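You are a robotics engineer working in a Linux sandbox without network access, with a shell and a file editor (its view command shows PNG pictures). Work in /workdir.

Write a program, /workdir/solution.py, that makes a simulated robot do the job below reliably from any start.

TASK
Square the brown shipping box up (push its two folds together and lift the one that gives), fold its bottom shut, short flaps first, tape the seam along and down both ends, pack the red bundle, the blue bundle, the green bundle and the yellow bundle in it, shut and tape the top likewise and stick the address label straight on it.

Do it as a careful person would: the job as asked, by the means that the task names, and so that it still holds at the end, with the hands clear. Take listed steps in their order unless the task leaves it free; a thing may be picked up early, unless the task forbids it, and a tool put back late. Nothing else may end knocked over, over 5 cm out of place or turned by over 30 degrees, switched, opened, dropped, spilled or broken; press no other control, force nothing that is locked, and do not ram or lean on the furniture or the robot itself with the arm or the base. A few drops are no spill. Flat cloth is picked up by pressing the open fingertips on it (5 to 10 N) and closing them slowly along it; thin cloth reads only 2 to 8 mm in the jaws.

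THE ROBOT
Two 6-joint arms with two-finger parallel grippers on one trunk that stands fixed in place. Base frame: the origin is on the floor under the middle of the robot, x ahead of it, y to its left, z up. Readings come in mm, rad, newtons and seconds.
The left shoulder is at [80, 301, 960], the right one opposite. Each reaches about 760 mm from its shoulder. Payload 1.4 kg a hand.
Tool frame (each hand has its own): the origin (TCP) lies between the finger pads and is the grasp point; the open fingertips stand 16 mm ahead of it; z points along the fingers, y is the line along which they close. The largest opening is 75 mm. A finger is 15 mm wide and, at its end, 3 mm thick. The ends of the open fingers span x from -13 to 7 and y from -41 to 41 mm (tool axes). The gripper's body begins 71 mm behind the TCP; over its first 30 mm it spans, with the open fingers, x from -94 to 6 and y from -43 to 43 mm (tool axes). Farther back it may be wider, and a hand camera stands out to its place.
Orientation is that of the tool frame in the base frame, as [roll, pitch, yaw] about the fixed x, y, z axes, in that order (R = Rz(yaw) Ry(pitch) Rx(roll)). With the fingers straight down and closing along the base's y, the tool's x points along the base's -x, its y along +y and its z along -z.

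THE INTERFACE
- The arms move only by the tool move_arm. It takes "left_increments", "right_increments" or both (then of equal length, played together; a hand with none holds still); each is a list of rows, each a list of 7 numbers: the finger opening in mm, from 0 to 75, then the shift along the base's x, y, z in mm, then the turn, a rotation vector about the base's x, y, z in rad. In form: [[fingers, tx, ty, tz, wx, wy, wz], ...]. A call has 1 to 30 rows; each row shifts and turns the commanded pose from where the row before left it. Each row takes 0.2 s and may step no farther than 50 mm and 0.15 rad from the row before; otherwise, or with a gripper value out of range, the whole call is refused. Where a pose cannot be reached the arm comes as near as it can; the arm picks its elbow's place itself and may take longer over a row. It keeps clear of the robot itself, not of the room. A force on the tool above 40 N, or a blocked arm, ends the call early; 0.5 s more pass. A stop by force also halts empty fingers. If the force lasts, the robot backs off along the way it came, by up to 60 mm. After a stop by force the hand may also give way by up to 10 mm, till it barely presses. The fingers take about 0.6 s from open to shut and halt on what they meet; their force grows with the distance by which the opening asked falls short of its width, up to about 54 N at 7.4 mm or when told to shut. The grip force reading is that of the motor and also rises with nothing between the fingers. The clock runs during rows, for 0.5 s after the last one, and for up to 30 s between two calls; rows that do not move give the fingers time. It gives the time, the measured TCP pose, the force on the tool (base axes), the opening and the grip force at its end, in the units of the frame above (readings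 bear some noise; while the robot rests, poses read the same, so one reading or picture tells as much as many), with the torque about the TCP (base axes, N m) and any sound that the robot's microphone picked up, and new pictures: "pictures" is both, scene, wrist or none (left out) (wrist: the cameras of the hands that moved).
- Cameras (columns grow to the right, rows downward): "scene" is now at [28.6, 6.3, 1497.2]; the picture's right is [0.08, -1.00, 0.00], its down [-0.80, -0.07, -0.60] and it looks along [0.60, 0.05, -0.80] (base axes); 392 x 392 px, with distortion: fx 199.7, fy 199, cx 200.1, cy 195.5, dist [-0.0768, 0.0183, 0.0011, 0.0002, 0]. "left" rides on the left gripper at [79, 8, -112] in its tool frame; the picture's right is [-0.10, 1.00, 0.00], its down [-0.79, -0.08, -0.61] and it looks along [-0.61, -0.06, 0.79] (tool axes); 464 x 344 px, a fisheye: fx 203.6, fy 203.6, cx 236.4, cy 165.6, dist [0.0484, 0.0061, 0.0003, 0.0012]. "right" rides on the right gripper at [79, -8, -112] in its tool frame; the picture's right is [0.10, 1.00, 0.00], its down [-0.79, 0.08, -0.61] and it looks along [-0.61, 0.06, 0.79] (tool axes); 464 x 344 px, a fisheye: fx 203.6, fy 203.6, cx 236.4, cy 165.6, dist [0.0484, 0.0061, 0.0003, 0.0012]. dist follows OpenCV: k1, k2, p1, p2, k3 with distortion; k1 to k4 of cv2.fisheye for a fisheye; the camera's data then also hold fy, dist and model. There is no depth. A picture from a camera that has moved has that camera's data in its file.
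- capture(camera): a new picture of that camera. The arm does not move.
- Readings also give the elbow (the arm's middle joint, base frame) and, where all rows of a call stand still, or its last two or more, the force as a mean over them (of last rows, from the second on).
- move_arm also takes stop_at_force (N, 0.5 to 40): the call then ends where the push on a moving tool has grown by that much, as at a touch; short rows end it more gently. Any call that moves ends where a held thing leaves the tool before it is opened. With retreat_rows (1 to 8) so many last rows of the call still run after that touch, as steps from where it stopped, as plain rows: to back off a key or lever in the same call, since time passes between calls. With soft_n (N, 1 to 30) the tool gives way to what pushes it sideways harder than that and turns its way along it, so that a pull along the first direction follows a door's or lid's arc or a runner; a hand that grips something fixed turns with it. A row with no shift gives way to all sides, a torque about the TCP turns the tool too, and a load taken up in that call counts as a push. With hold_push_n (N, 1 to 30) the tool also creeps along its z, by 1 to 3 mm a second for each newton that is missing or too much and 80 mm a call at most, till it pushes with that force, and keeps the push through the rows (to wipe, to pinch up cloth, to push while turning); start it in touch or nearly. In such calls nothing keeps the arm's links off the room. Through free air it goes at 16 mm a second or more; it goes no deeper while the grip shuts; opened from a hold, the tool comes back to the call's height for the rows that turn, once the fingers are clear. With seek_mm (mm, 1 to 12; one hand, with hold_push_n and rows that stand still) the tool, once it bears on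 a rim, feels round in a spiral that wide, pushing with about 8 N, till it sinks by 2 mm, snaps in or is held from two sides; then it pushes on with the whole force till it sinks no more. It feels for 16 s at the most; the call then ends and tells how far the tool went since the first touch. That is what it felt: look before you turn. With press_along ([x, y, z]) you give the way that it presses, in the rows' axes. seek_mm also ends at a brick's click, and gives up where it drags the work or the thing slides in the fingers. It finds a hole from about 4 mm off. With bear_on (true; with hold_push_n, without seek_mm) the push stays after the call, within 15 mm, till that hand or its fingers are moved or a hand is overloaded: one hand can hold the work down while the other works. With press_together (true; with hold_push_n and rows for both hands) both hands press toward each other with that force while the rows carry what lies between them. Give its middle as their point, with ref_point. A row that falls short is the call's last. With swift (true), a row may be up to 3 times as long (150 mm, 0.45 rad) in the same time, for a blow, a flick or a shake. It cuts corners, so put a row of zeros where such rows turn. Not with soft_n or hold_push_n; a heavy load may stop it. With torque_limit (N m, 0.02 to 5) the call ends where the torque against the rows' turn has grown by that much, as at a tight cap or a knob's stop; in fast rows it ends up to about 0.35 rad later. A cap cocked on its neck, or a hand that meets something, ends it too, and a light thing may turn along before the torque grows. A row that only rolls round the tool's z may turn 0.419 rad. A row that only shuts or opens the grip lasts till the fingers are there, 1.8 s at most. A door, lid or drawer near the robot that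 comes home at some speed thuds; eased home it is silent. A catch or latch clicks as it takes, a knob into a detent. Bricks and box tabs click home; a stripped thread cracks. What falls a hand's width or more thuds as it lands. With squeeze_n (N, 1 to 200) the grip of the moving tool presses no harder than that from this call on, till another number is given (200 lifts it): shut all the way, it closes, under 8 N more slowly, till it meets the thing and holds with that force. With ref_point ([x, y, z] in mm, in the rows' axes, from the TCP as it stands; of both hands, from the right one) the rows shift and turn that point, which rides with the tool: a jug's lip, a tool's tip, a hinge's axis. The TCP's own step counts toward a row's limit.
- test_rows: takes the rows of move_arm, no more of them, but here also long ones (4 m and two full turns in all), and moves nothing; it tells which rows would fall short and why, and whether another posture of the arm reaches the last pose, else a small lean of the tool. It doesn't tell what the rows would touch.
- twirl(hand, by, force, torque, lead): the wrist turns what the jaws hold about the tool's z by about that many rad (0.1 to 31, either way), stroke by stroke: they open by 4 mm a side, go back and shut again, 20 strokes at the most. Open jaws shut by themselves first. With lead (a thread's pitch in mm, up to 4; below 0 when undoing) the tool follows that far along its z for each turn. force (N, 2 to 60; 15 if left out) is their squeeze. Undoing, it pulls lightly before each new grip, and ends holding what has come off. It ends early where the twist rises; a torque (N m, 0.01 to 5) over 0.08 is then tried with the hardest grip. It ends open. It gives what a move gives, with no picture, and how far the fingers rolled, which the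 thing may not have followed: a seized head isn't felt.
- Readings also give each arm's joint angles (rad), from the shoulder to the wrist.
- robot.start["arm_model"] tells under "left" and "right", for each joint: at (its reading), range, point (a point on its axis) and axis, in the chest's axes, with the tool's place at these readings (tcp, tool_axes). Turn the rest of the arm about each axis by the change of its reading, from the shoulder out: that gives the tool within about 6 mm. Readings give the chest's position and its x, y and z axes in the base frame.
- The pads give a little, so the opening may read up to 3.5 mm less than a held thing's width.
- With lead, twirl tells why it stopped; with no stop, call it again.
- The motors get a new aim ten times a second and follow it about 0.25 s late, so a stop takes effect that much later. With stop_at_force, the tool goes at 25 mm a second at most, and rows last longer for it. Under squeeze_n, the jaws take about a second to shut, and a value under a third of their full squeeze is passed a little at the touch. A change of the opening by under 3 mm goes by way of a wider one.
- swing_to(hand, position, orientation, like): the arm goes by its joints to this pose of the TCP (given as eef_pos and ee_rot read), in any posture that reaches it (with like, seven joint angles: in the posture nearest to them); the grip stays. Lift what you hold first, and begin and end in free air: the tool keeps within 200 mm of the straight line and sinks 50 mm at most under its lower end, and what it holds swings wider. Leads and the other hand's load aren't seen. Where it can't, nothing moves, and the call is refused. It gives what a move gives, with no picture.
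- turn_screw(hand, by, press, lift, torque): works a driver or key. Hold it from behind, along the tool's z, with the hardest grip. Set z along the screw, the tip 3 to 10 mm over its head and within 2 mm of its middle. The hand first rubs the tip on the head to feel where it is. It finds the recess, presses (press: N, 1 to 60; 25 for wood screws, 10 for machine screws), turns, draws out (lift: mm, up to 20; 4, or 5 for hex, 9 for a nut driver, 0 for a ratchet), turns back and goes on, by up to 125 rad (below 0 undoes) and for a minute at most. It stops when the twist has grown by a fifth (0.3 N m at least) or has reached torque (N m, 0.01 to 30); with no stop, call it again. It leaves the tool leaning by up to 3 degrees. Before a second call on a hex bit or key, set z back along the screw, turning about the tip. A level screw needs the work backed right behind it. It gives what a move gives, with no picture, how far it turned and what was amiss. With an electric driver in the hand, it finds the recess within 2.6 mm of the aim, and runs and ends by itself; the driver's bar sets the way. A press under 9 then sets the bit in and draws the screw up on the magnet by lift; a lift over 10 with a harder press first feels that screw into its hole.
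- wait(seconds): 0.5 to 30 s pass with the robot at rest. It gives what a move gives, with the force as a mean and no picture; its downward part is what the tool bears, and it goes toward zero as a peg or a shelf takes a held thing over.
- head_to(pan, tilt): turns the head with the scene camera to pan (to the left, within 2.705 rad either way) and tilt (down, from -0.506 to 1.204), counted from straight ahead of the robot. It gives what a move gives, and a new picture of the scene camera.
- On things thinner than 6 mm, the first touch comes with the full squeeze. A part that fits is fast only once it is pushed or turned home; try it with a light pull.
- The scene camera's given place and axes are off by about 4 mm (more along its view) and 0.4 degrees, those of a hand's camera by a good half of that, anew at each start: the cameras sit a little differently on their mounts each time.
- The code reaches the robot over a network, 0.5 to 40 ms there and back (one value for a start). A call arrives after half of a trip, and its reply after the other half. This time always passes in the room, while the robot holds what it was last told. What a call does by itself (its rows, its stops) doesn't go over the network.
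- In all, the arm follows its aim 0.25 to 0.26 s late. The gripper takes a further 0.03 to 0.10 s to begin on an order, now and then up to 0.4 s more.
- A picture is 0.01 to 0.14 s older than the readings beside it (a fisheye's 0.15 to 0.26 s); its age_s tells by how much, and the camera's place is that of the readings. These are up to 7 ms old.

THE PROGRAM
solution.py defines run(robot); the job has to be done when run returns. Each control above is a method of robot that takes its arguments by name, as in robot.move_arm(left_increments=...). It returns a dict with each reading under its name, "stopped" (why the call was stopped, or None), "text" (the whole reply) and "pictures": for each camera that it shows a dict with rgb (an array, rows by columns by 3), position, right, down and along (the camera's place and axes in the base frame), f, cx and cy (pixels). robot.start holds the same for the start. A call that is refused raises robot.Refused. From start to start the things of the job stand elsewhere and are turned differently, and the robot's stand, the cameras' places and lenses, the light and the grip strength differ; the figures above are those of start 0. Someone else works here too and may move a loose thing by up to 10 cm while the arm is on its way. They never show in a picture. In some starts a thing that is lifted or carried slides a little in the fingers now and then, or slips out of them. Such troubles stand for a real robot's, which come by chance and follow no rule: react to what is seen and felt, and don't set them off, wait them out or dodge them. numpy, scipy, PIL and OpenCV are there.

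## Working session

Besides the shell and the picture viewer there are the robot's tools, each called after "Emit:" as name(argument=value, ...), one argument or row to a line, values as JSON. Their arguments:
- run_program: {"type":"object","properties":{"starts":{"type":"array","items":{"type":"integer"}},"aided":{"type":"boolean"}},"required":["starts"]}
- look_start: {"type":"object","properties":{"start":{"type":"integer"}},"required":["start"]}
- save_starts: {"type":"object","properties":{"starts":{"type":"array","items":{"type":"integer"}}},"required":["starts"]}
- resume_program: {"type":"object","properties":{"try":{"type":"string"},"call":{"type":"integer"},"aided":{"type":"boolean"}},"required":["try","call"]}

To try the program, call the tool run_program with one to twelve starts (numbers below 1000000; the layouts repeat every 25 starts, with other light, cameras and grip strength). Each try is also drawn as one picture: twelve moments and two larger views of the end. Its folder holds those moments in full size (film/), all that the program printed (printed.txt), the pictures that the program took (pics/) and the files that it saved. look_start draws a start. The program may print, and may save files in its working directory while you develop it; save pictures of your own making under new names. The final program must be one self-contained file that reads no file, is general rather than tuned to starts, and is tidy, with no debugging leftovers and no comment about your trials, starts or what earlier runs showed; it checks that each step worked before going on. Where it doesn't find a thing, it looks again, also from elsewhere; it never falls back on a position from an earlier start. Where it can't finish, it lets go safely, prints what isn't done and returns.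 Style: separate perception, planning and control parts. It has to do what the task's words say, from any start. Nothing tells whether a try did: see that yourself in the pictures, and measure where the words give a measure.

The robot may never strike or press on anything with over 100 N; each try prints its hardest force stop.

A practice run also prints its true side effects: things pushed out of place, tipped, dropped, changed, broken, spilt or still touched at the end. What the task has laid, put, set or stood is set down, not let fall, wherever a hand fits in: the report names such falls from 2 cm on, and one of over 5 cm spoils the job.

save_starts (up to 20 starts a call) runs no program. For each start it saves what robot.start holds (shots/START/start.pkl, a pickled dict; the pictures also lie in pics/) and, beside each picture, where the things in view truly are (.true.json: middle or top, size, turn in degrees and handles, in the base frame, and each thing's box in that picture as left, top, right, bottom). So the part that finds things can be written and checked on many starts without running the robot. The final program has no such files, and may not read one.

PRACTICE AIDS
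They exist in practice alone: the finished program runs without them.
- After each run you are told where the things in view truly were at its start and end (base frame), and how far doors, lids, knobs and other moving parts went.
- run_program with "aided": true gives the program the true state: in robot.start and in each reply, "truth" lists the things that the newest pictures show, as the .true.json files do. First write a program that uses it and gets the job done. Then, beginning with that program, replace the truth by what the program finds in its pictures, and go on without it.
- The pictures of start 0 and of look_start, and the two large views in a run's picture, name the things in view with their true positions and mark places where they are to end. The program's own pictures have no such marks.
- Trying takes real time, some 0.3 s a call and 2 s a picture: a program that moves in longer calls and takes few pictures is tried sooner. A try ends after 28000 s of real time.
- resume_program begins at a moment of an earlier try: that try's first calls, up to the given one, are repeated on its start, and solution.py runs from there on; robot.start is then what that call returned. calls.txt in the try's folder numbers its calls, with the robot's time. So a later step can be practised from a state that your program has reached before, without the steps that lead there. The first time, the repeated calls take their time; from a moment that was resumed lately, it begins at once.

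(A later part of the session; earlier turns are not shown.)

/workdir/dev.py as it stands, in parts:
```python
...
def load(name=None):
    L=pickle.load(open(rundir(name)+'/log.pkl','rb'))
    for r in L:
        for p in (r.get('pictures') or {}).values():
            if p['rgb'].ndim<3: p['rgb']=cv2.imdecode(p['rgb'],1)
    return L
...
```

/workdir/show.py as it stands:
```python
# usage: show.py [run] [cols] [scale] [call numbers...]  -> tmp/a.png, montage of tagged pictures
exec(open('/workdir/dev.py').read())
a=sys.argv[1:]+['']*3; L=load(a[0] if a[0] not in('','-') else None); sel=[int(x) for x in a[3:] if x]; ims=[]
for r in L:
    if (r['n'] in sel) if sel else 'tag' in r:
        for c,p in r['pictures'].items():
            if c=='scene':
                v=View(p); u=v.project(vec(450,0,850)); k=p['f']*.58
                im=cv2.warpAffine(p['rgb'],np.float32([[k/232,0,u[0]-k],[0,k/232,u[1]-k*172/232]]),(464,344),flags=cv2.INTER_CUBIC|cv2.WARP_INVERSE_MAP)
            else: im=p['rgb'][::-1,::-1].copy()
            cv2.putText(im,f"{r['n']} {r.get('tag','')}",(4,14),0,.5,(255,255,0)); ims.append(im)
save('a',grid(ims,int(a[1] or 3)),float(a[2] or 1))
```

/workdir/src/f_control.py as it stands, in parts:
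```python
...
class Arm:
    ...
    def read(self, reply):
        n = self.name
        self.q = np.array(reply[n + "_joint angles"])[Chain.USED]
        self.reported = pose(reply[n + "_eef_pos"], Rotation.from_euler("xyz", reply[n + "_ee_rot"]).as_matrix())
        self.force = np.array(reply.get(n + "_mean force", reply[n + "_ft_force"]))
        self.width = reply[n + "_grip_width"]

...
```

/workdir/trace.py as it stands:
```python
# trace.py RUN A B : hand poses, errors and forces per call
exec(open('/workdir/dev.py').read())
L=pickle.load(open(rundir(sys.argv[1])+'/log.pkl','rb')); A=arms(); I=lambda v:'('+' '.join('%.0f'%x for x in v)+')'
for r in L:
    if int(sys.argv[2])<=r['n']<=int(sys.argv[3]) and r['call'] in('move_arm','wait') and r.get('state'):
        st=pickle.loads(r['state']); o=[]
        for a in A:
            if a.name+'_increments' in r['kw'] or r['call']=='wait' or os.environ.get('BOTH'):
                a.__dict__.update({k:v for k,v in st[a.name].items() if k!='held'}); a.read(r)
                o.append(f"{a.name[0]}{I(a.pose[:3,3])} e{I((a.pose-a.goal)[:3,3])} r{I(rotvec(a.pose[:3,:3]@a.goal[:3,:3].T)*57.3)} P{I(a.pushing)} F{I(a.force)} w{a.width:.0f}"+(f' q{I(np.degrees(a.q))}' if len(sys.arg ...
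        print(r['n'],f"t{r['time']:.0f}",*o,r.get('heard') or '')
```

View /workdir/tmp/a.png

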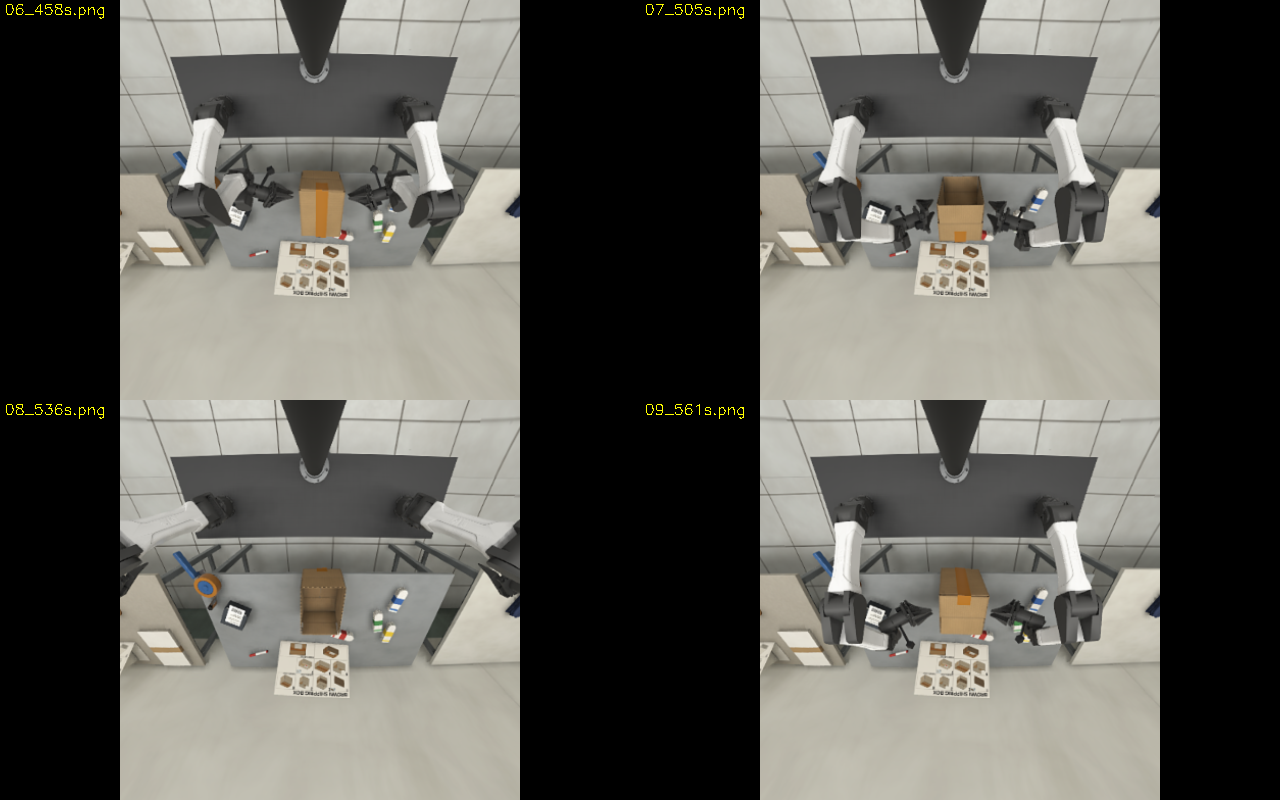

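```bash
cd /workdir && cat runs/078_start71/printed.txt | tail -5 | cut -c1-600; echo; cat runs/078_start47/printed.txt | tail -5| cut -c1-600; awk '/^== 7/,0' runs/078_start47/out.txt | grep -v "see1 box\|heard: rip" | cut -c1-170 | head -60; cat src/g0_handling.py
```

```text
== 7 packing the red bundle [337] t=565
[345] see2 box [442  27] -1 moved3 err[3 2 2] kb90 fb90 lb90 lw88 rb90 tilt90
[354] see1 red NOT FOUND 
[360] see2 red [428 568] -170 moved8 err[-3  2  2] 
  [370] STOP stopped in row 8 (left hand): the held thing left the tool; the commanded pose is now the measured one
  [370] ! heard: thud
  [370] ! stopped in row 8 (left hand): the held thing left the tool; the commanded pose is now the measured one
Trying again: the robot stopped a move (stopped in row 8 (left hand): the held thing left the tool; the commanded pose is now the measured one).
[381] t=628.8 7: box[384.0, 0.0, 792.0] yaw148.0 tilt90
== 8 packing the blue bundle [381] t=629
[388] see2 blue [482 455] -10 moved6 err[1 2 0] 
[400] see1 blue [486 444] 49 moved8 err[-2 -2  0] 
[405] see2 blue [487 449] 50 moved7 err[-1  3  1] 
[425] see2 blue [485 453] -11 moved3 err[1 0 1] 
[442] see1 blue [481 445] 48 moved8 err[-1 -2 -2] 
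[447] see2 blue [483 449] 50 moved6 err[1 2 0] 
[460] see1 blue [484 443] 48 moved9 err[-1 -4 -1] 
[465] see2 blue [486 449] 47 moved5 err[ 1  2 -2] 
[478] see1 blue [482 443] 50 moved9 err[-2 -3  0] 
[483] see2 blue [485 449] 49 moved6 err[ 1  3 -1] 
Trying again: the blue bundle can't be taken so that it fits into the box.
[498] see1 blue [483 446] 49 moved6 err[-3 -2  0] 
[503] see2 blue [488 452] 48 moved9 err[ 2  4 -1] 
[517] see1 blue [483 452] -8 moved3 err[-1 -2  3] 
[522] see2 blue [485 454] -10 moved2 err[1 0 1] 
[537] see1 blue [482 448] -7 moved5 err[-1 -2  3] 
[542] see2 blue [483 451] -10 moved3 err[0 1 0] 
[558] see1 blue [488 447] 46 moved5 err[-2 -3 -4] 
[563] see2 blue [490 452] 48 moved4 err[ 0  2 -2] 
[579] see2 blue [486 455] -8 moved4 err[0 3 2] 
[592] see1 blue [484 448] -7 moved4 err[ 0 -2  4] 
[597] see2 blue [484 450] -11 moved2 err[0 0 0] 
Trying again: the blue bundle can't be taken so that it fits into the box.
[613] see1 blue [486 446] 50 moved6 err[-2 -2  0] 
[618] see2 blue [488 451] 49 moved7 err[ 0  3 -1] 
[637] see2 blue [485 453] -11 moved3 err[1 0 0] 
[652] see1 blue [481 449] -6 moved5 err[-1 -2  3] 
[657] see2 blue [482 451] -10 moved2 err[ 0  0 -1] 
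[670] see1 blue [484 443] 48 moved9 err[-1 -4 -3] 
[675] see2 blue [485 449] 51 moved5 err[0 2 0] 
[692] see1 blue [486 445] 48 moved6 err[-1 -3 -1] 
[697] see2 blue [486 450] 49 moved5 err[-1  2  0] 
[711] see1 blue [485 445] 46 moved6 err[-1 -3 -3] 
[716] see2 blue [487 450] 47 moved4 err[ 1  2 -2] 
Trying again: the blue bundle can't be taken so that it fits into the box.
[734] see1 blue [480 449] -10 moved6 err[-2 -4  0] 
[739] see2 blue [483 455] -10 moved7 err[1 2 0] 
[752] see1 blue [481 441] 48 moved12 err[-1 -3 -2] 
[757] see2 blue [483 447] 50 moved7 err[1 3 0] 
[771] see1 blue [486 445] 48 moved6 err[-2 -4 -2] 
[776] see2 blue [488 452] 50 moved6 err[0 3 0] 
[796] see2 blue [490 455] -10 moved4 err[1 1 1] 
[816] see2 blue [486 454] -12 moved3 err[0 2 0] 
[837] see2 blue [489 451] -10 moved4 err[1 1 0] 
Traceback (most recent call last):
  File "solution.py", line 2815, in run
    try: main(P)
         ~~~~^^^
  File "solution.py", line 2882, in main
    job=jobrun(P,FIRST,LAST,after=lambda job,k:k>1 and snap(str(k)))
# ============================================================================
# Control: looking, grasping and recovering
# ============================================================================
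class Handler:
    """What all steps of the job share."""
    GRIPPED = {"gun": (22, (110, 10, 0), 4.0), **{c: (44, (0, 0, 0), 0.8) for c in BUNDLES}}   # width, middle, weight

    def __init__(self, robot):
        self.scene = Scene()
        self.rig, self.eyes = Rig(robot, self.scene), Eyes(self.scene)
        self.arms = self.left, self.right = self.rig.left, self.rig.right
        self.plan = Planner(self.left, self.right, self.scene)

    def attempt(self, step, *args, tries=4):
        """Do a step; if it goes wrong, let go and begin it anew from what is seen."""
        for remaining in reversed(range(tries)):
            try:
                self.seek_fallen_gun()
                return step(*args)
            except Trouble as trouble:
                if not remaining or isinstance(trouble, Spoilt):
                    raise
                print(f"Trying again: {trouble}.")
                self.let_go()

    def let_go(self):
        """Stop pushing, back off, and set down whatever is still held."""
        rig = self.rig
        for arm in self.arms:
            if arm.load and arm.width < self.GRIPPED[arm.thing][0] / 2:
                arm.carry(None)
            arm.grip = arm.grip if arm.thing else max(arm.grip, min(arm.width + 14, OPEN))
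        with suppress(Trouble):
            rig.press({arm: EASE for arm in self.arms}, rest=3)
        with suppress(Trouble):
            rig.move({arm: self.plan.way_out(arm) for arm in self.arms}, step=15)
        for arm in 3 * self.arms:
            if arm.load:
                with suppress(Trouble):
                    self.set_aside(arm)
        with suppress(Trouble):
            self.park(*(arm for arm in self.arms if not arm.thing))

    def park(self, *arms):
        self.rig.travel({arm: self.plan.parked(arm) for arm in arms})

    def views(self, *arms, show_held=False):
        return [self.rig.view(camera, show_held) for camera in ("scene", *(arm.name for arm in arms))]

    def locate(self, name, *arms):
        """Find a thing with the scene camera and these arms' cameras. If need be, look from elsewhere, and tell so."""
        rig = self.rig
        if name == "box":       # the hands' cameras are too close to it to be of much use
            sighting = self.eyes.find(name, self.views())
            if sighting and sighting.shown > 0.4:
                return True
        if self.eyes.find(name, self.views(*arms)):
            return True
        self.park(*(arm for arm in self.arms if arm.idle))
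        (arm, lookouts), found = self.plan.lookouts(name), self.eyes.find(name, self.views())
        for lookout in lookouts if arm.idle else ():
            with suppress(NoRoom):
                if not found:
                    rig.travel({arm: lookout})
                    found = self.eyes.find(name, self.views(arm))
                    self.park(arm)
        for pan in (0.45 * arm.side, -0.45 * arm.side):
            if not found:
                rig.turn_head(pan)
                found = self.eyes.find(name, self.views())
                rig.turn_head(0.0)
        if not found:
            raise Trouble(f"the {NAMES[name]} isn't to be seen")
        return False

    def seek_fallen_gun(self):
        """If the gun has left the hand other than flat on the table, see from two sides which way up it is."""
        if self.scene.gun_stance is None and not self.right.thing:
            self.right.grip = OPEN
            self.park(*self.arms)
            views = self.views()
            self.eyes.find_fallen_gun(views)
            self.rig.travel({self.right: self.plan.GUN_LOOKOUT})
            self.eyes.find_fallen_gun([*views, self.rig.view("right")])

    def approach(self, name, planning, *args):
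        """Bring the hands close to a thing, and look again from there: it may have been moved meanwhile."""
        self.locate(name)
        stayed = False
        for _ in range(4):
            plan, before = planning(*args), self.scene.frame(name)
            self.hover(plan, before)
            if stayed:      # it lies where it did, but didn't show from here
                self.eyes.find(name, self.views(*plan.arms))
            hovering = stayed or self.locate(name, *plan.arms)
            now = self.scene.frame(name)
            stayed = near(before, now, 18, 0.12)
            if hovering and stayed:
                plan = planning(*args)
                if not all(near(t.arm.goal, t.at(now, 1), 45, 0.3) for t in plan.touches):
                    self.hover(plan, now)
                self.reach(plan, now, 1)
                self.rig.settle(*plan.arms)
                return plan
        raise Trouble(f"the {NAMES[name]} doesn't stay where it was seen")

    def hover(self, plan, frame):
        goals = {arm: self.plan.parked(arm) for arm in self.arms if arm.idle}
        for touch in plan.touches:
            if touch.arm.load:
                raise Trouble(f"the {NAMES[touch.arm.thing]} hasn't been set down")
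            goals[touch.arm], touch.arm.grip = touch.at(frame, 1), touch.width
        self.rig.travel(goals)

    def reach(self, plan, frame, off=0.0, step=15, rest=0):
        for touch in plan.touches:
            touch.arm.grip = touch.width
        self.rig.move({t.arm: t.at(frame, off) for t in plan.touches}, step, rest)

    def follow(self, plan, step=15):
        self.rig.move({t.arm: [t.at(frame) for frame in plan.way] for t in plan.touches}, step, rest=2)

    def pick(self, name, planning, *args):
        plan = self.approach(name, planning, *args)
        (touch,), (arm,), frame, stance = plan.touches, plan.arms, self.scene.frame(name), self.scene.gun_stance
        self.reach(plan, frame, rest=1)
        for _ in range(2):
            self.rig.settle(arm, within=3, rounds=1)
            if arm.pose[2, 3] > arm.goal[2, 3] + 12:
                raise Trouble(f"the fingers came down on top of the {NAMES[name]}")
        self.rig.jaws({arm: SHUT}, rows=5)
        width, middle, weight = self.GRIPPED[name]
        if not width * 0.7 < arm.width < width + touch.thicker:
            raise Trouble(f"the jaws shut to {arm.width:.0f} mm on the {NAMES[name]}")
        arm.carry(name, inv(self.scene.stance(name)) @ touch.local, (middle, weight))
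        self.scene.take(name)
        self.rig.move({arm: [shifted(touch.at(frame), EZ * 20), touch.at(frame, 1)]}, 15)
        if name == "gun" and ((arm.pose - arm.goal) @ inv(arm.grasp) @ (*ROLLER, 1))[2] > 6:
            self.rig.move({arm: (touch.at(frame), -4 * EZ)}, 12, rest=1)        # the hand rode high: it bore too little
            self.release(arm, touch.width)
            self.scene.places[name], self.scene.gun_stance = frame, stance
            raise Trouble("the tape gun slid in the jaws")
        return plan

    def check_grasp(self, arm):
        grasp = self.eyes.grasp(arm, self.views(arm, show_held=True))
        far, turn = gap(grasp, arm.grasp)
        arm.carry(arm.thing, grasp, self.GRIPPED[arm.thing][1:])
        if far > 30 or turn > 0.25:
            raise Trouble(f"the {NAMES[arm.thing]} has slid in the jaws")

    def put(self, plan):
        (arm,), (place,), touch = plan.arms, plan.way, plan.result
        name, flat = arm.thing, near(touch.local, arm.grasp, 1, 0.01)
        self.rig.travel({arm: touch.at(place, 1)})
        self.rig.settle(arm)
        self.rig.move({arm: [shifted(touch.at(place), EZ * 20), shifted(touch.at(place), -EZ)]}, 12, rest=1)
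        self.release(arm, arm.width + 16 if flat else touch.width)
        self.scene.put(name, place)
        if name == "gun" and flat:
            self.scene.gun_stance = 0
        self.rig.move({arm: touch.at(place, 1)}, 20)

    def release(self, arm, width):
        arm.carry(None)
        self.rig.press({arm: EASE})
        self.rig.jaws({arm: width})

    def set_aside(self, arm):
        grasp = [(0, Touch(arm, arm.grasp, arm.width + 16))]
        places = self.plan.free_places(arm.thing, self.plan.work_zone())
        places += [(place, cost + 40) for place, cost in self.plan.free_places(arm.thing, [])]
        self.put(self.plan.move(arm.thing, places, grasp))

    def shift(self, name, zone, for_use=False):
        """Take a bundle or the gun out of the zone, or at least nearer."""
        try:
            plan = self.pick(name, lambda: self.plan.move(name, self.plan.free_places(name, zone, for_use)))
        except NoRoom:
            if self.plan.grasps(name):
                raise
            self.drag(name, self.approach(name, self.plan.rake, name, zone), 10 if name == "gun" else 5)
        else:
            self.put(plan)

    def clear(self, zone, names):
        """Make room: move these things out of the zone, as far as that can be done."""
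        shifts = dict.fromkeys(names, 0)
        while True:
            self.park(*self.arms)
            view = self.views()
            blocking = [n for n in names if self.eyes.find(n, view) and self.plan.in_the_way(n, zone) and shifts[n] < 3]
            for name in sorted(blocking, key=shifts.get):
                with suppress(NoRoom):
                    self.shift(name, zone)
                    shifts[name] += 1
                    break
            else:
                return

    def drag(self, name, plan, newtons):
        """Press on a thing and slide it over the table."""
        frame = self.scene.frame(name)
        self.reach(plan, frame, step=12)
        for arm in plan.arms:
            arm.push_point = NAIL
        self.rig.press({arm: -EZ * newtons for arm in plan.arms}, rest=2)
        ahead = {t.arm: (t.at(plan.way[-1]) - t.at(frame))[:3, 3] for t in plan.touches}
        self.rig.press({arm: newtons * (0.3 * way / max(np.linalg.norm(way), 20) - EZ)
                        for arm, way in ahead.items()}, rest=0)
        self.follow(plan, 12)
        self.rig.press({arm: -EZ * newtons for arm in plan.arms})
        self.rig.press({arm: EASE for arm in plan.arms})
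        self.scene.put(name, plan.way[-1])
        self.rig.move({t.arm: [shifted(t.arm.goal, EZ * 15), t.at(plan.way[-1], 1)] for t in plan.touches}, 15)
```

```bash
cd /workdir && cat src/e2_top.py
```

```text
# ============================================================================
# Planning: flaps, tape, packing and the label
# ============================================================================
def folding(box, k, turn, angle):
    """Shut fingers on the outside of flap k, in the frame of the box's foot. On short flaps they face each other."""
    pitch = np.interp(angle, (0, 90, 135, 150), (60, 42, 25, 19)) if k < 2 else np.interp(angle, (0, 90), (60, 50))
    axes = box.HINGES[k][:3, :3] @ rz(180 + turn) @ ry(-pitch) @ DOWN
    point = apply(box.flap(k, angle), (2, (-28, 28, 0, 0)[k], 66))
    return placed(point, axes, (np.interp(angle, (30, 50), (-13, 6)), 0, 16))


def straddling(box, pitch, angle):
    """The open left hand: its right fingertip is on the left long flap, the other comes down beside the wall."""
    return placed(apply(box.flap(2, angle), (2, 0, 61)), rx(-25) @ ry(-pitch) @ DOWN, RIGHT_NAIL)


def pinching(box, k, aside, turn, pitch, angle):
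    """The jaws on flap k, that far along it from its middle."""
    return box.flap(k, angle) @ pose((0, aside, 61), rz(turn) @ ry(-pitch) @ DOWN)


def rolling(box, along_seam, height, tilt):
    """The tape gun, with its roller that far toward the robot from the lid's middle, and that high over it."""
    return placed(apply(box.lid, (-along_seam, 0, height)), ry(tilt) @ rx(90), ROLLER)


def label_grasp(camera, turn, pitch=0.0):
    """The right hand's jaws over and under the label's near end, in the label's frame. Camera is 1 (left) or -1."""
    corner, aside = (KNUCKLE, -10 * camera) if camera * turn >= 0 else (NAIL, 10 * camera)
    return placed((-36, aside - 0.3 * turn, 0), ry(pitch) @ rz(turn) @ aim(EX, camera * EY), corner)


def laying(box, side, slope, height):
    """The label's frame, when its near end is that high over the lid and its far end dips to its place."""
    ahead = 102 - math.sqrt(102 ** 2 - min(height, 55) ** 2)
    return box.foot @ placed(apply(box.lid, (ahead - 45, side, height)), ry(slope), -45 * EX)


def slipping_off(T):
    """The way by which the hand at T draws its lower finger from under the label, and leaves."""
    back = -unit(T[:3, 2] * (1, 1, 0))
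    return [shifted(T, 48 * back), shifted(T, 56 * back + (0, -15, 30))]


class Planner(BoxPlanner):
    SLOTS = ((42, 12, 0), (-30, -5, 0), (42, 12, 1), (-30, -5, 1))      # a bundle's y in the box, its tilt, its layer

    def flaps(self, jobs):
        """Hands fold flaps in: {arm: (flap, start angle, end angle)}. The result is each one's pose for an angle."""
        box = self.scene.box

        def options(arm, k, start, end):
            if k == 2:
                width, manners = OPEN, [(partial(straddling, box, pitch), pitch - 30) for pitch in (12, 20, 30, 40)]
            else:
                width, manners = SHUT, [(partial(folding, box, k, turn * arm.side), turn - 15 * (k > 1))
                                        for turn in (0, 15, 28, 38)]
            for posing, odd in manners:
                touch = Touch(arm, posing(start), width, box.flap(k, start)[:3, 0] * 25)
                poses = [box.foot @ posing(angle) for angle in np.linspace(start, end, 6)]
                sweeps = self.sweeps(arm, [touch.at(box.foot, 1), *poses], width, "box")
                yield (touch, k, posing), 0.2 * abs(odd), sweeps

        chosen = [choose(options(arm, *job), "fold the flaps") for arm, job in jobs.items()]
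        return Plan([touch for touch, *_ in chosen], result={touch.arm: manner for touch, *manner in chosen})

    def swing(self, foot, bends):
        """The left hand pinches a flap and swings the box by it, after bending it to one of the bends, if any."""
        box, options = self.scene.box, []
        grips = [(2, 103, -90, pitch, 34, 1.5 * abs(pitch - 66)) for pitch in (66, 56, 74) if box.upper[1]]
        if not (bends and grips):
            grips += [(k, aside, turn, pitch, 70, 0.2 * pitch + 0.1 * abs(aside) + 3 * k)
                      for k, aside, turn, pitch
                      in product([2] if bends else range(4), (0, 45, -45), (90, -90), (0, 15, 30))
                      if not box.upper[k] and (k > 1 or not aside)]
        for (k, *manner, width, cost), (back, up) in product(grips, ((55, 0), (15, 48))):
            start, posing = box.upper[k], partial(pinching, box, k, *manner)
            touch = Touch(self.left, posing(start), width,
                          EZ * (up + 15 * (width > 50)) - back * posing(start)[:3, 2])
            for held in bends or [start]:
                after = box.bent(k, max(0.56 * held, start)).changed(foot=foot)
                way = [*(box.foot @ posing(angle) for angle in np.linspace(start, held, 5)),
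                       *(frame @ posing(np.clip(held, 0, 51)) for frame in between(box.foot, foot, 6)),
                       foot @ posing(after.upper[k])]
                way.append(way[-1] @ inv(touch.local) @ touch.at(pose(), 1))
                options.append((Plan([touch], way, after), cost + 0.15 * up - 4 * abs(held - start),
                                self.sweeps(self.left, [touch.at(box.foot, 1), *way], width, "box")))
        return choose(options, "turn the box by a flap")

    @cached_property
    def taping_feet(self):
        """At the station, or so far to its left that the gun finds room beside the box."""
        for farthest, aside, yaw in ((455, -5, -27), (447, 25, -25), (440, 50, -24)):
            feet = self.feet(yaw, aside, min(0, farthest - self.station[0]))
            if len(self.free_places("gun", [Block(feet[0][0], (270, 200, 400))], True, ("box", *BUNDLES))) > 8:
                break
        return feet

    def can_tape(self):
        farthest = self.scene.box.foot @ rolling(self.scene.box, -175, 10, 87) @ self.TAPING_GRASP
        return Sweep(self.right, [farthest], OPEN).reach() > 5

    def hold(self, beside=False):
        """The left hand holds both long flaps down at their near end, or just the box, beside the seam."""
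        box, options = self.scene.box, []
        ways = (product((0, -30), [68], (-70, -58, -45), (55, 62)) if beside else
                product([-78], [0], (-25, -15), (42, 50)))
        for x, y, turn, pitch in ways:
            local = box.lid @ placed((x, y, 0), rz(turn) @ ry(-pitch) @ DOWN, NAIL)
            touch = Touch(self.left, local, *((45, (0, 0, 30)) if beside else (OPEN, (0, 0, 70))))
            options.append((Plan([touch]), 0.1 * (turn + pitch - x),
                            self.sweeps(self.left, touch.way_in(box.foot), touch.width, "box")))
        return choose(options, "hold the box")

    def parting(self):
        """From the foot of the tape's near end, the gun draws away till the tape parts."""
        box, arm, options = self.scene.box, self.right, []
        for far, aside, tilt in product((175, 200, 225), (-135, -105), (55, 70, 85)):
            guns = [rolling(box, 160, -58, 42), shifted(rolling(box, far, -40, tilt), EY * aside)]
            way = between(*(box.foot @ gun @ arm.grasp for gun in guns), 4)
            if math.hypot(far - 124, aside) > 135:
                options.append((way, 0.05 * tilt,
                                [Sweep(arm, way, arm.width, self.scene.blocks("table"), None, allow=8)]))
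        return best_few(options, 1, -np.inf)[0][1]

    def lowering(self, grasp):
        """Options for taking the next bundle down into the box: tool poses in the frame of the box's foot.

        The bundles go to the far end, so that the near short flap can be creased down past them.
        """
        y, tilt, layer = self.SLOTS[len(self.scene.packed)]
        foot, inside = self.scene.box.foot, self.scene.only("box", *self.scene.packed)
        for pitch, lean in product((0, -8), (0, 12, 22)):
            axes = rx(tilt) @ ry(-pitch) @ rz(0 if grasp[0, 0] < 0 else 180)
            height = 8 + 34 * layer - (PARTS["red"][0].corners() @ axes[2]).min()
            down = pose((34, y, height), axes) @ grasp
            top = pose(down[:3, 3] + (0, -0.4 * y, 200 - 34 * layer), ry(-lean) @ down[:3, :3])
            way = between(top, shifted(down, EZ * 15), 5) + [shifted(down, EX * (6 + 14 * layer))]
            poses = [foot @ T for T in way]
            yield way, 0.1 * lean - 0.4 * pitch, [
                Sweep(self.left, poses, 50, inside, allow=12),
                Sweep(self.left, poses[:-1], 45, inside, [PARTS["red"][0].at(inv(grasp))], allow=10)]

    def take_for_packing(self, name):
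        return choose(((Plan([touch]), cost - merit, sweeps) for merit, touch in self.grasps(name, (18, 24), (4,))
                       for _, cost, sweeps in self.lowering(touch.local)), f"pack the {NAMES[name]}")

    @property
    def packing_place(self):
        return pose(self.spot(max(425, self.scene.places["table"][0, 3] + 105), 90, 165), rz(-25))

    def peering(self):
        """The left hand over the open box, with its camera looking in."""
        return self.scene.box.foot @ pose((-10, 0, 235), ry(-22) @ DOWN)

    def gun_returns(self, home):
        points, things = footprint(PARTS["gun"]), self.scene.blocks("gun", "table")
        return [(nudged(home, x, y, 0), 0.3 * math.hypot(x, y)) for x, y in product((-18, 0, 18), (-22, 0, 22))
                if self.room_at(points, [nudged(home, x, y, 0)], things) > 6]

    def peeling(self, manner, without):
        """Options for taking the label. The steeper the hand, the wider it opens to get a finger under it."""
        feeder = self.scene.frame("feeder")
        for pitch in (15, 22, 28, 35, 42):
            local = label_grasp(*manner, pitch)
            touch = Touch(self.right, local, 22 + 0.65 * pitch, -34 * local[:3, 2])
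            poses = touch.way_in(feeder)
            yield touch, 0.5 * (pitch - 15), [
                *self.sweeps(self.right, poses + [shifted(poses[-1], EZ * 110)], touch.width, "feeder", *without),
                Sweep(self.right, poses, touch.width, self.scene.only("feeder")[:1], allow=4, gain=5)]

    def peelings(self, *without):
        """The handiest ways to take the label, were these things gone: (merit, plan). The result is the grasp."""
        for camera, turns in ((1, (20, 30, 38, 45)), (1, (10, 0, -15)), (-1, (0, -12, -25, -35, -45))):
            ways = [(merit - 0.2 * abs(turn - 32), Plan([touch], result=label_grasp(camera, turn)))
                    for turn in turns
                    for merit, touch in best_few(self.peeling((camera, turn), without), 1, 3 + 4 * len(without))]
            if ways:
                return ways
        return []

    def sticking(self, box, grasp):
        """Options for laying the label: its side of the seam, its slope, and the turn of the hand that presses it."""
        for side, slope, turn in product((-40, 42), (19, 26, 33), (-65, -90, -115)):
            poses = [laying(box, side, slope, h) @ grasp for h in (110, 50, 15)]
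            poses += slipping_off(poses[-1])
            presses = [self.smoothing(x, y, turn).at(box.foot, off)
                       for x, y, off in ((30, side, 0), (30, side + 120, 2), (-32, side, 0))]
            low = Sweep(self.right, poses[2:], 8, [part.at(box.foot) for part in box.parts], gain=4)
            pressing = Sweep(self.left, presses, 24, self.scene.only(*self.FIXED))
            yield (side, slope, turn), 0.5 * (slope - 19) - 0.1 * turn, [
                *self.sweeps(self.right, poses, 8, "box", "gun"), low, pressing, Meeting(low, pressing)]

    def label_plans(self, box, peelings):
        """Those of the peelings after which the label can be laid on this box, the best first."""
        plans = [(a + b, plan) for a, plan in peelings for b, _ in best_few(self.sticking(box, plan.result), 1, 6)]
        return [plan for _, plan in sorted(plans, key=lambda p: -p[0])]

    def take_label(self):
        for plan in self.label_plans(self.scene.box, self.peelings()):
            return plan
        raise NoRoom("there is no room or reach to take the label and lay it on the box")

    def label_feet(self):
        """Where the box could stand for labelling and, at a high cost, on its way there."""
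        peelings = self.peelings("gun", "box")
        return [(foot, cost + 0.4 * abs(yaw) + 80 * (not self.label_plans(self.scene.box.changed(foot=foot), peelings)))
                for yaw in (0, 12, 24, 36) for foot, cost in self.feet(yaw, aside=70)[:3]]

    def smoothing(self, x, y, turn):
        """The left hand's fingertips on the lid."""
        return Touch(self.left, self.scene.box.lid @ placed((x, y, 0), rz(turn) @ ry(-GRIPPING) @ DOWN, NAIL),
                     24, (0, 0, 30))
```

```bash
cd /workdir && cat src/f_control.py; python3 trace.py 078_start47 360 381 | cut -c1-120; python3 show.py 078_start47 3 1 360 374 375 376 377 378 379 380
```

```text
# ============================================================================
# Control
# ============================================================================
class Arm:
    """One arm: its calibrated kinematics, its readings and what it was last told."""
    FLEX = np.radians([0, 0.055, 0.02, 0.45, 0, 0])      # unsensed bending, rad per N m
    PLAY = np.radians([0, 0, 0, 0, 0.3, 0.45])           # play that a load takes up
    LAG = vec(5, 7, 10, 10, 11, 10) / 1000               # how far friction lets a joint trail,
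    LOAD_LAG = vec(1.5, 1.5, 1.5, 6, 6, 6) / 1000        # and by how much more for each N m
    DROOP = vec(0, 2, 5, 0, 0, 0) / 1000
    STIFFNESS = vec(80, 80, 80, 10, 10, 10)              # N m per rad

    def __init__(self, name, model, reply):
        self.name = name
        self.side = 1 if name == "left" else -1
        self.chain = Chain(model, np.array(reply["chest position"]))
        self.offsets, self.shift, self.mount = np.zeros(6), np.zeros(3), np.eye(4)
        self.carry(None)
        self.push_point = TIP
        self.trim = np.zeros(6)
        self.read(reply)
        self.grip = min(self.width, OPEN)
        self.rebase()

    def read(self, reply):
        n = self.name
        self.q = np.array(reply[n + "_joint angles"])[Chain.USED]
        self.reported = pose(reply[n + "_eef_pos"], Rotation.from_euler("xyz", reply[n + "_ee_rot"]).as_matrix())
        self.force = np.array(reply.get(n + "_mean force", reply[n + "_ft_force"]))
        self.width = reply[n + "_grip_width"]

    def carry(self, thing, grasp=None, load=None):
        """Note what the hand holds: its name, the tool's pose in its frame, and its middle and weight."""
        self.thing, self.grasp = thing, grasp
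        self.held = [part.at(inv(grasp)) for part in PARTS[thing]] if thing else []
        self.load = load and (apply(inv(grasp), load[0]), load[1])

    @property
    def idle(self):
        return not (self.thing or self.push.any())

    @property
    def burdened(self):
        return bool(self.load) and self.load[1] > 2

    def rebase(self):
        """Take the arm's aim to be where it now stands."""
        self.aimed, self.trend = self.q.copy(), np.zeros(6)
        self.push = self.pushing = EASE     # force to exert, in base axes, and how far it has been built up
        self.told = self.chain.forward(self.q)[0]

    def torques(self, q, own=True):
        T, points, axes = self.chain.forward(q)
        weights = [((T @ (*self.load[0], 1))[..., :3], self.load[1], 6)] if self.load else []
        if own:
            weights += [((T @ (-40, 0, -110, 1))[..., :3], 8.8, 6), (points[..., 4, :], 3.9, 4),
                        (points[..., 3, :], 5.9, 3), (points[..., 2, :], 12.8, 2)]
        torque = np.zeros(np.shape(q))
        for place, newtons, joints in weights:
            lever = (place[..., None, :] - points) / 1000
            torque += newtons * (lever[..., 0] * axes[..., 1] - lever[..., 1] * axes[..., 0]) * (np.arange(6) < joints)
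        return torque

    def sag(self, q):
        torque = self.torques(q)
        return self.FLEX * torque + self.PLAY * np.tanh(torque / 0.1)

    def yielding(self, q, arrived):
        """How far beyond q the motors have to aim in order to get there, or to stay once friction helps."""
        T, points, axes = self.chain.forward(q)
        pushing = np.cross(axes, apply(T, self.push_point) - points) @ self.pushing / 1000
        bearing_up = pushing - self.torques(q, own=False)
        trend = -0.6 * np.tanh(bearing_up / 0.2) if arrived else self.trend
        friction = (self.LAG + self.LOAD_LAG * np.abs(pushing - self.torques(q))) * trend
        return self.trim - self.DROOP + friction + bearing_up / self.STIFFNESS

    def pose_at(self, q):
        return pose(self.shift) @ self.chain.forward(q + self.offsets + self.sag(q))[0]

    @property
    def pose(self):
        return self.pose_at(self.q)

    @property
    def goal(self):
        return self.pose_at(self.aimed)

    def solve(self, T, rough=False):
        """Joint readings that put the true tool at T; out of range if there are none."""
        q = self.chain.inverse(pose(-self.shift) @ T) - self.offsets
        return q if rough else q - self.sag(q)

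    def nearest(self, T):
        return self.chain.within(self.solve(T), 0.08)

    def outline(self, track, width=None, held=None):
        """Middles and radii of balls that outline the arm, the hand and what it holds, for each posture."""
        T, points, axes = self.chain.forward(track + self.offsets + self.sag(track))
        local = np.vstack([hand_outline(round(self.width if width is None else width)),
                           *(p.filling() for p in (self.held if held is None else held))])
        middles = np.concatenate([limb_outline(points, axes, self.chain.sense), apply(T, local)], -2)
        return middles + self.shift, np.r_[LIMB_RADII, np.zeros(len(local))]

    def row(self, q, push=None, arrived=False):
        """The next row of a move, so that the joints come to rest at q."""
        if push is not None:
            self.push = push
        self.trend = np.clip(self.trend + (q - self.aimed) / 0.006, -1, 1)
        self.trim = self.trim * math.exp(-np.abs(q - self.aimed).max() / 0.5)
        self.aimed = q
        change = self.push - self.pushing
        self.pushing = self.pushing + change * min(1, 3.0 / max(np.linalg.norm(change), 0.1))
        ahead = self.chain.within(q + self.yielding(q, arrived), 0.015)
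        T, before = self.chain.forward(ahead)[0], self.told
        far, turn = gap(before, T)
        self.told = T = blend(before, T, min(1, 49 / max(far, 1), 0.147 / max(turn, 0.01)))
        return [float(v) for v in (min(self.grip, OPEN), *(T[:3, 3] - before[:3, 3]),
                                   *rotvec(T[:3, :3] @ before[:3, :3].T))]


class Rig:
    """Both arms and the cameras, in true (calibrated) coordinates."""

    def __init__(self, robot, scene):
        self.robot, self.scene = robot, scene
        self.arms = {h: Arm(h, robot.start["arm_model"][h], robot.start) for h in HANDS}
        self.left, self.right = self.arms["left"], self.arms["right"]
        self.head_mount = np.eye(4)
        self.reply, self.heard, self.adrift, self.rested = robot.start, "", set(), True

    def note(self, reply):
        self.heard += str(reply.get("heard") or "")
        if "left_eef_pos" in reply:
            self.reply = reply
            for arm in self.arms.values():
                arm.read(reply)
        return reply

    def adopt(self, calibration):
        self.head_mount = calibration.error(calibration.result("scene"))
        for name, arm in self.arms.items():
            arm.offsets, arm.shift, mount = np.split(calibration.result(name), (6, 9))
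            arm.mount = calibration.error(mount)

    def turn_head(self, pan):
        self.note(self.robot.head_to(pan=pan, tilt=0.99))
        self.wait(0.5)

    def view(self, camera, show_held=False):
        if camera != "scene" and not self.rested:       # its pictures come late, and would show the arm still swinging
            self.wait(0.5)
        view = View(self.note(self.robot.capture(camera=camera))["pictures"][camera], camera)
        if camera == "scene":
            view.pose = view.nominal @ self.head_mount
        else:
            arm = self.arms[camera]
            view.q, view.nominal = arm.q + arm.sag(arm.q), inv(arm.reported) @ view.pose
            view.pose = arm.pose @ view.nominal @ arm.mount
        for arm in self.arms.values():
            view.hide(*arm.outline(arm.q, held=() if show_held else None))
        return view

    def play(self, tracks, rest=0):
        """Run tracks ({arm: [(joints, push), ...]}) together."""
        count = max(len(t) for t in tracks.values()) + rest
        for first in range(0, count, 28):
            part = {a: [t[min(i, len(t) - 1)] for i in range(first, min(first + 28, count))] for a, t in tracks.items()}
            stopped, aims = self.send(part)
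            if stopped and "blocked;" in stopped and any(a.burdened for a in self.arms.values()):
                stopped, _ = self.send({arm: [end] * 6 for arm, end in aims.items()})   # its sag may pass for a block
            if stopped:
                raise Trouble(f"the robot stopped a move ({stopped})")

    def send(self, tracks):
        """One call. Tells why it was stopped, if it was, and where the arms were to end."""
        rows = {arm: [arm.row(*stop) for stop in track] for arm, track in tracks.items()}
        if any(arm.burdened for arm in tracks):
            for arm in tracks:
                rows[arm] += [arm.row(arm.aimed), arm.row(arm.aimed, arrived=arm.burdened)]
        aims = {arm: (arm.aimed, arm.push) for arm in self.arms.values()}
        try:
            reply = self.note(self.robot.move_arm(**{a.name + "_increments": r for a, r in rows.items()}))
        except self.robot.Refused as refusal:
            reply = {"stopped": f"refused: {refusal}"}
        self.rested = False
        stopped = reply["stopped"] or ("out of reach" if "hand out of reach" in reply["text"] else None)
        if stopped:
            self.adrift = set(self.arms.values())
            for arm in self.adrift:
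                if f"({arm.name} hand): the held thing left" in stopped:
                    arm.carry(None)
                arm.rebase()
        return stopped, aims

    def anchor(self):
        """Rows count from the robot's commanded pose, which a stop leaves uncertain: set it outright."""
        for arm in sorted(self.adrift, key=lambda a: a.side):
            with suppress(self.robot.Refused):
                turn = Rotation.from_matrix(arm.told[:3, :3]).as_euler("xyz")
                reply = self.robot.swing_to(hand=arm.name, position=arm.told[:3, 3].tolist(), orientation=turn.tolist(),
                                            like=list(self.reply[arm.name + "_joint angles"]))
                if not self.note(reply)["stopped"]:
                    self.adrift.remove(arm)

    def move(self, paths, step=30.0, rest=0):
        """Straight lines through {arm: stop or stops}, by step mm a row. A stop is a pose or (pose, push)."""
        stops = {a: [(a.goal, a.push)] for a in paths}
        for arm, path in paths.items():
            for stop in path if isinstance(path, list) else [path]:
                stops[arm].append(stop if isinstance(stop, tuple) else (stop, stops[arm][-1][1]))
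        tracks = {a: [] for a in paths}
        for k in range(1, max(len(p) for p in stops.values())):
            legs = {a: (*p[min(k - 1, len(p) - 1)], *p[min(k, len(p) - 1)]) for a, p in stops.items()}
            far, turn, harder = np.max([(*gap(A, B), np.linalg.norm(b - a)) for A, a, B, b in legs.values()], axis=0)
            count = max(1, math.ceil(max(far / step, turn / min(0.12, step / 200), harder / 3)))
            for arm, (A, push_a, B, push_b) in legs.items():
                for s in np.arange(1, count + 1) / count:
                    q = arm.solve(blend(A, B, s))
                    if arm.chain.slack(q) < -0.1:
                        raise Trouble(f"the {arm.name} arm can't reach {B[:3, 3].round()}")
                    tracks[arm].append((arm.chain.within(q), (1 - s) * push_a + s * push_b))
        self.play(tracks, rest)

    def withdraw(self, arm, *shifts):
        """Stop pushing, and go through places shifted from here, or as near to them as the joints allow."""
        way = [arm.pose_at(arm.nearest(shifted(arm.goal, shift))) for shift in shifts]
        self.move({arm: [(arm.goal, EASE), *way]}, 20)

    def travel(self, goals, without=()):
        """Go to tool poses ({arm: pose}) by a way that touches nothing."""
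        self.anchor()
        ends = {arm: arm.solve(T) for arm, T in goals.items() if not near(arm.goal, T, 1, 0.01)}
        for arm, q in ends.items():
            if arm.chain.slack(q) < -0.05:
                raise NoRoom(f"the {arm.name} arm can't reach {goals[arm][:3, 3].round()}")
        for stage in routes((self.left, self.right), ends, self.scene.blocks(*without)):
            self.play({arm: list(zip(track[1:])) for arm, track in stage.items()}, rest=1)

    def jaws(self, widths, rows=3):
        for arm, width in widths.items():
            arm.grip = float(width)
        self.play({a: [(a.aimed,)] * rows for a in widths})

    def press(self, pushes, rest=1):
        """Change the pushes ({arm: force}) on the spot."""
        self.move({arm: (arm.goal, push) for arm, push in pushes.items()}, rest=rest)

    def wait(self, seconds):
        self.note(self.robot.wait(seconds=seconds))
        self.rested = True

    def settle(self, *arms, within=2.0, rounds=2):
        """In free air: take out what the arms still lie off their goals."""
        for _ in range(rounds):
            off = [a for a in arms if max(np.multiply(gap(a.pose, a.goal), (1, 120))) > within]
            if not off:
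                return
            for arm in off:
                arm.trim = arm.trim + 0.8 * (arm.aimed - arm.q)
            self.play({a: [(a.aimed,)] for a in off})


361 t598 l(424 566 840) e(-0 -2 0) r(0 -1 -0) P(0 0 0) F(-4 -3 -0) w70 
362 t599 l(428 569 767) e(-5 0 0) r(-0 0 -0) P(0 0 0) F(-1 0 3) w70 
363 t600 l(430 566 762) e(-3 -3 -4) r(-1 0 -0) P(0 0 0) F(-1 -1 1) w70 
364 t601 l(431 566 762) e(-2 -3 -5) r(-0 0 -0) P(0 0 0) F(-4 -2 1) w70 
365 t603 l(431 566 761) e(-1 -3 -5) r(-0 0 -0) P(0 0 0) F(-4 -2 1) w35 
366 t604 l(431 567 842) e(7 -1 3) r(0 -1 0) P(0 0 0) F(-0 -1 -2) w35 
367 t609 l(464 93 972) e(-6 -2 -6) r(0 1 -1) P(0 0 0) F(1 -1 0) w35 
369 t610 l(466 84 979) e(-2 -0 1) r(0 0 -1) P(0 0 0) F(-4 4 -1) w35 
370 t611 l(466 94 895) e(0 0 0) r(0 0 0) P(0 0 0) F(0 -0 -2) w0 thud
371 t613 l(466 94 900) e(0 -0 6) r(-0 -0 -0) P(0 0 0) F(-0 0 -2) w14 r(198 -562 1003) e(0 -0 -0) r(-0 -0 0) P(0 0 0) F(-
372 t614 l(471 92 976) e(5 -2 21) r(-1 -2 -0) P(0 0 0) F(-2 0 -2) w14 r(198 -562 1003) e(0 -0 -0) r(-0 -0 0) P(0 0 0) F(
375 t620 l(198 561 1000) e(-2 1 -0) r(0 0 0) P(0 0 0) F(2 3 1) w14 r(199 -560 1000) e(-1 0 0) r(0 0 -0) P(0 0 0) F(-2 4 
377 t624 l(418 75 976) e(-1 -3 1) r(-0 0 -0) P(0 0 0) F(-5 3 -2) w14 
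378 t625 l(419 75 976) e(0 -3 1) r(-0 -0 -0) P(0 0 0) F(-4 2 -2) w14 r(199 -560 1001) e(-1 -0 1) r(0 -0 -0) P(0 0 0) F(-
380 t629 l(201 559 998) e(1 -1 -2) r(-0 0 0) P(0 0 0) F(3 3 2) w14 
```

View /workdir/tmp/a.png

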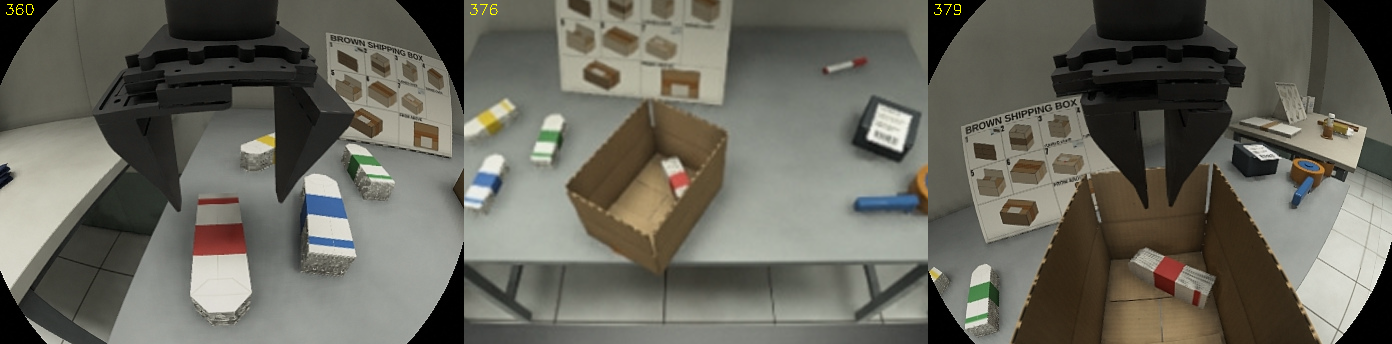

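```bash
cd /workdir && cat > slips.py <<'EOF'
import sys; RUNS=sys.argv[1:]
exec(open('/workdir/dev.py').read())
for run in RUNS:
    L=load(run); hold=None
    for i,r in enumerate(L):
        if not r.get('state') or 'left_grip_width' not in r: continue
        st=pickle.loads(r['state']); th=st['left'].get('thing')
        if th and not hold:
            prev=[x for x in L[:i] if 'left_grip_width' in x][-1]
            hold=dict(name=th,n=r['n'],t=r['time'],w=[],p=np.array(r['left_eef_pos']))
        if hold:
            hold['w'].append(round(r['left_grip_width'],1))
            if not th:
                lost='left the tool' in (r.get('stopped') or '')
                print('LOST' if lost else 'ok',run,hold['name'],hold['n'],r['n']-hold['n'],'%.1f'%(r['time']-hold['t']),(np.array(r['left_eef_pos'])-hold['p']).round(),hold['w']); hold=None
EOF
R=$(ls runs/0{6?,7?}_*/log.pkl 2>/dev/null | cut -d/ -f2); echo $R | xargs -n 50 -P2 python3 slips.py > tmp/slips.txt; grep -c ^ok tmp/slips.txt; grep LOST tmp/slips.txt; grep ^ok tmp/slips.txt | shuf -n 8; grep -l "held thing left" runs/0[67]*/printed.txt runs/0[67]*/out.txt 2>/dev/null | tr '\n' ' '
```

```text
388
LOST 060_start29 blue 419 1 2.4 [-8. -1. 75.] [44.6, 0.0]
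LOST 060_start35 red 356 1 2.4 [-1. -4. 76.] [44.4, 0.0]
LOST 078_start47 red 365 5 8.6 [  32. -460.  134.] [35.3, 35.3, 35.2, 35.2, 0.0]
LOST 078_start96 yellow 476 1 2.2 [-6.  2. 78.] [44.1, 0.2]
LOST 061_start56 red 348 2 4.0 [  51. -196.  176.] [44.1, 44.1, 0.2]
LOST 063_start75 red 67 2 3.2 [ 3. 58. 80.] [43.9, 43.9, 0.0]
LOST 064_start77 green 433 2 3.9 [ 77. -58. 174.] [44.4, 44.4, 0.0]
LOST 064_start83 yellow 455 2 4.1 [-112.   -3.   68.] [44.3, 44.3, 0.2]
LOST 064_start85 red 64 2 4.4 [-139.   85.   74.] [44.3, 44.3, 0.0]
LOST 064_start85 red 313 1 2.1 [-3. -1. 78.] [44.3, 0.0]
ok 067_start104 red 123 5 8.0 [-115.  242.    1.] [44.3, 44.3, 44.3, 44.3, 44.3, 44.3]
ok 060_start37 green 391 8 13.1 [ 173. -271.   48.] [44.3, 44.3, 44.3, 44.3, 44.3, 44.3, 44.3, 44.3]
ok 063_start61 red 385 8 12.1 [  54. -366.   20.] [44.3, 44.3, 44.3, 44.3, 44.3, 44.3, 44.3, 44.3]
ok 064_start84 red 340 4 7.0 [-120.   18.    8.] [44.3, 44.3, 44.3, 44.3, 44.3]
ok 061_start56 blue 406 9 13.0 [  98. -409.   15.] [44.6, 44.6, 44.6, 44.6, 44.6, 44.6, 44.6, 44.6, 44.6]
ok 071_start130 green 80 5 8.4 [ 5. -1.  1.] [44.2, 44.2, 44.2, 44.2, 44.2, 44.2]
ok 064_start81 blue 371 9 13.5 [ 123. -506.   13.] [44.3, 44.3, 44.3, 44.3, 44.3, 44.3, 44.3, 44.3, 44.3]
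ok 064_start84 blue 392 9 13.8 [ -27. -524.   11.] [44.5, 44.5, 44.5, 44.5, 44.5, 44.5, 44.5, 44.5, 44.5]
runs/066_start100/printed.txt runs/066_start101/printed.txt runs/066_start106/printed.txt runs/066_start88/printed.txt runs/074_start132/printed.txt runs/060_start29/out.txt runs/060_start35/out.txt runs/061_start56/out.txt runs/063_start60/out.txt runs/063_start75/out.txt runs/064_start60/out.txt runs/064_start77/out.txt runs/064_start83/out.txt runs/064_start85/out.txt runs/064_start86/out.txt runs/065_start31/out.txt runs/069_start101/out.txt runs/071_start111/out.txt runs/071_start128/out.txt runs/071_start131/out.txt runs/078_start47/out.txt runs/078_start96/out.txt 
```

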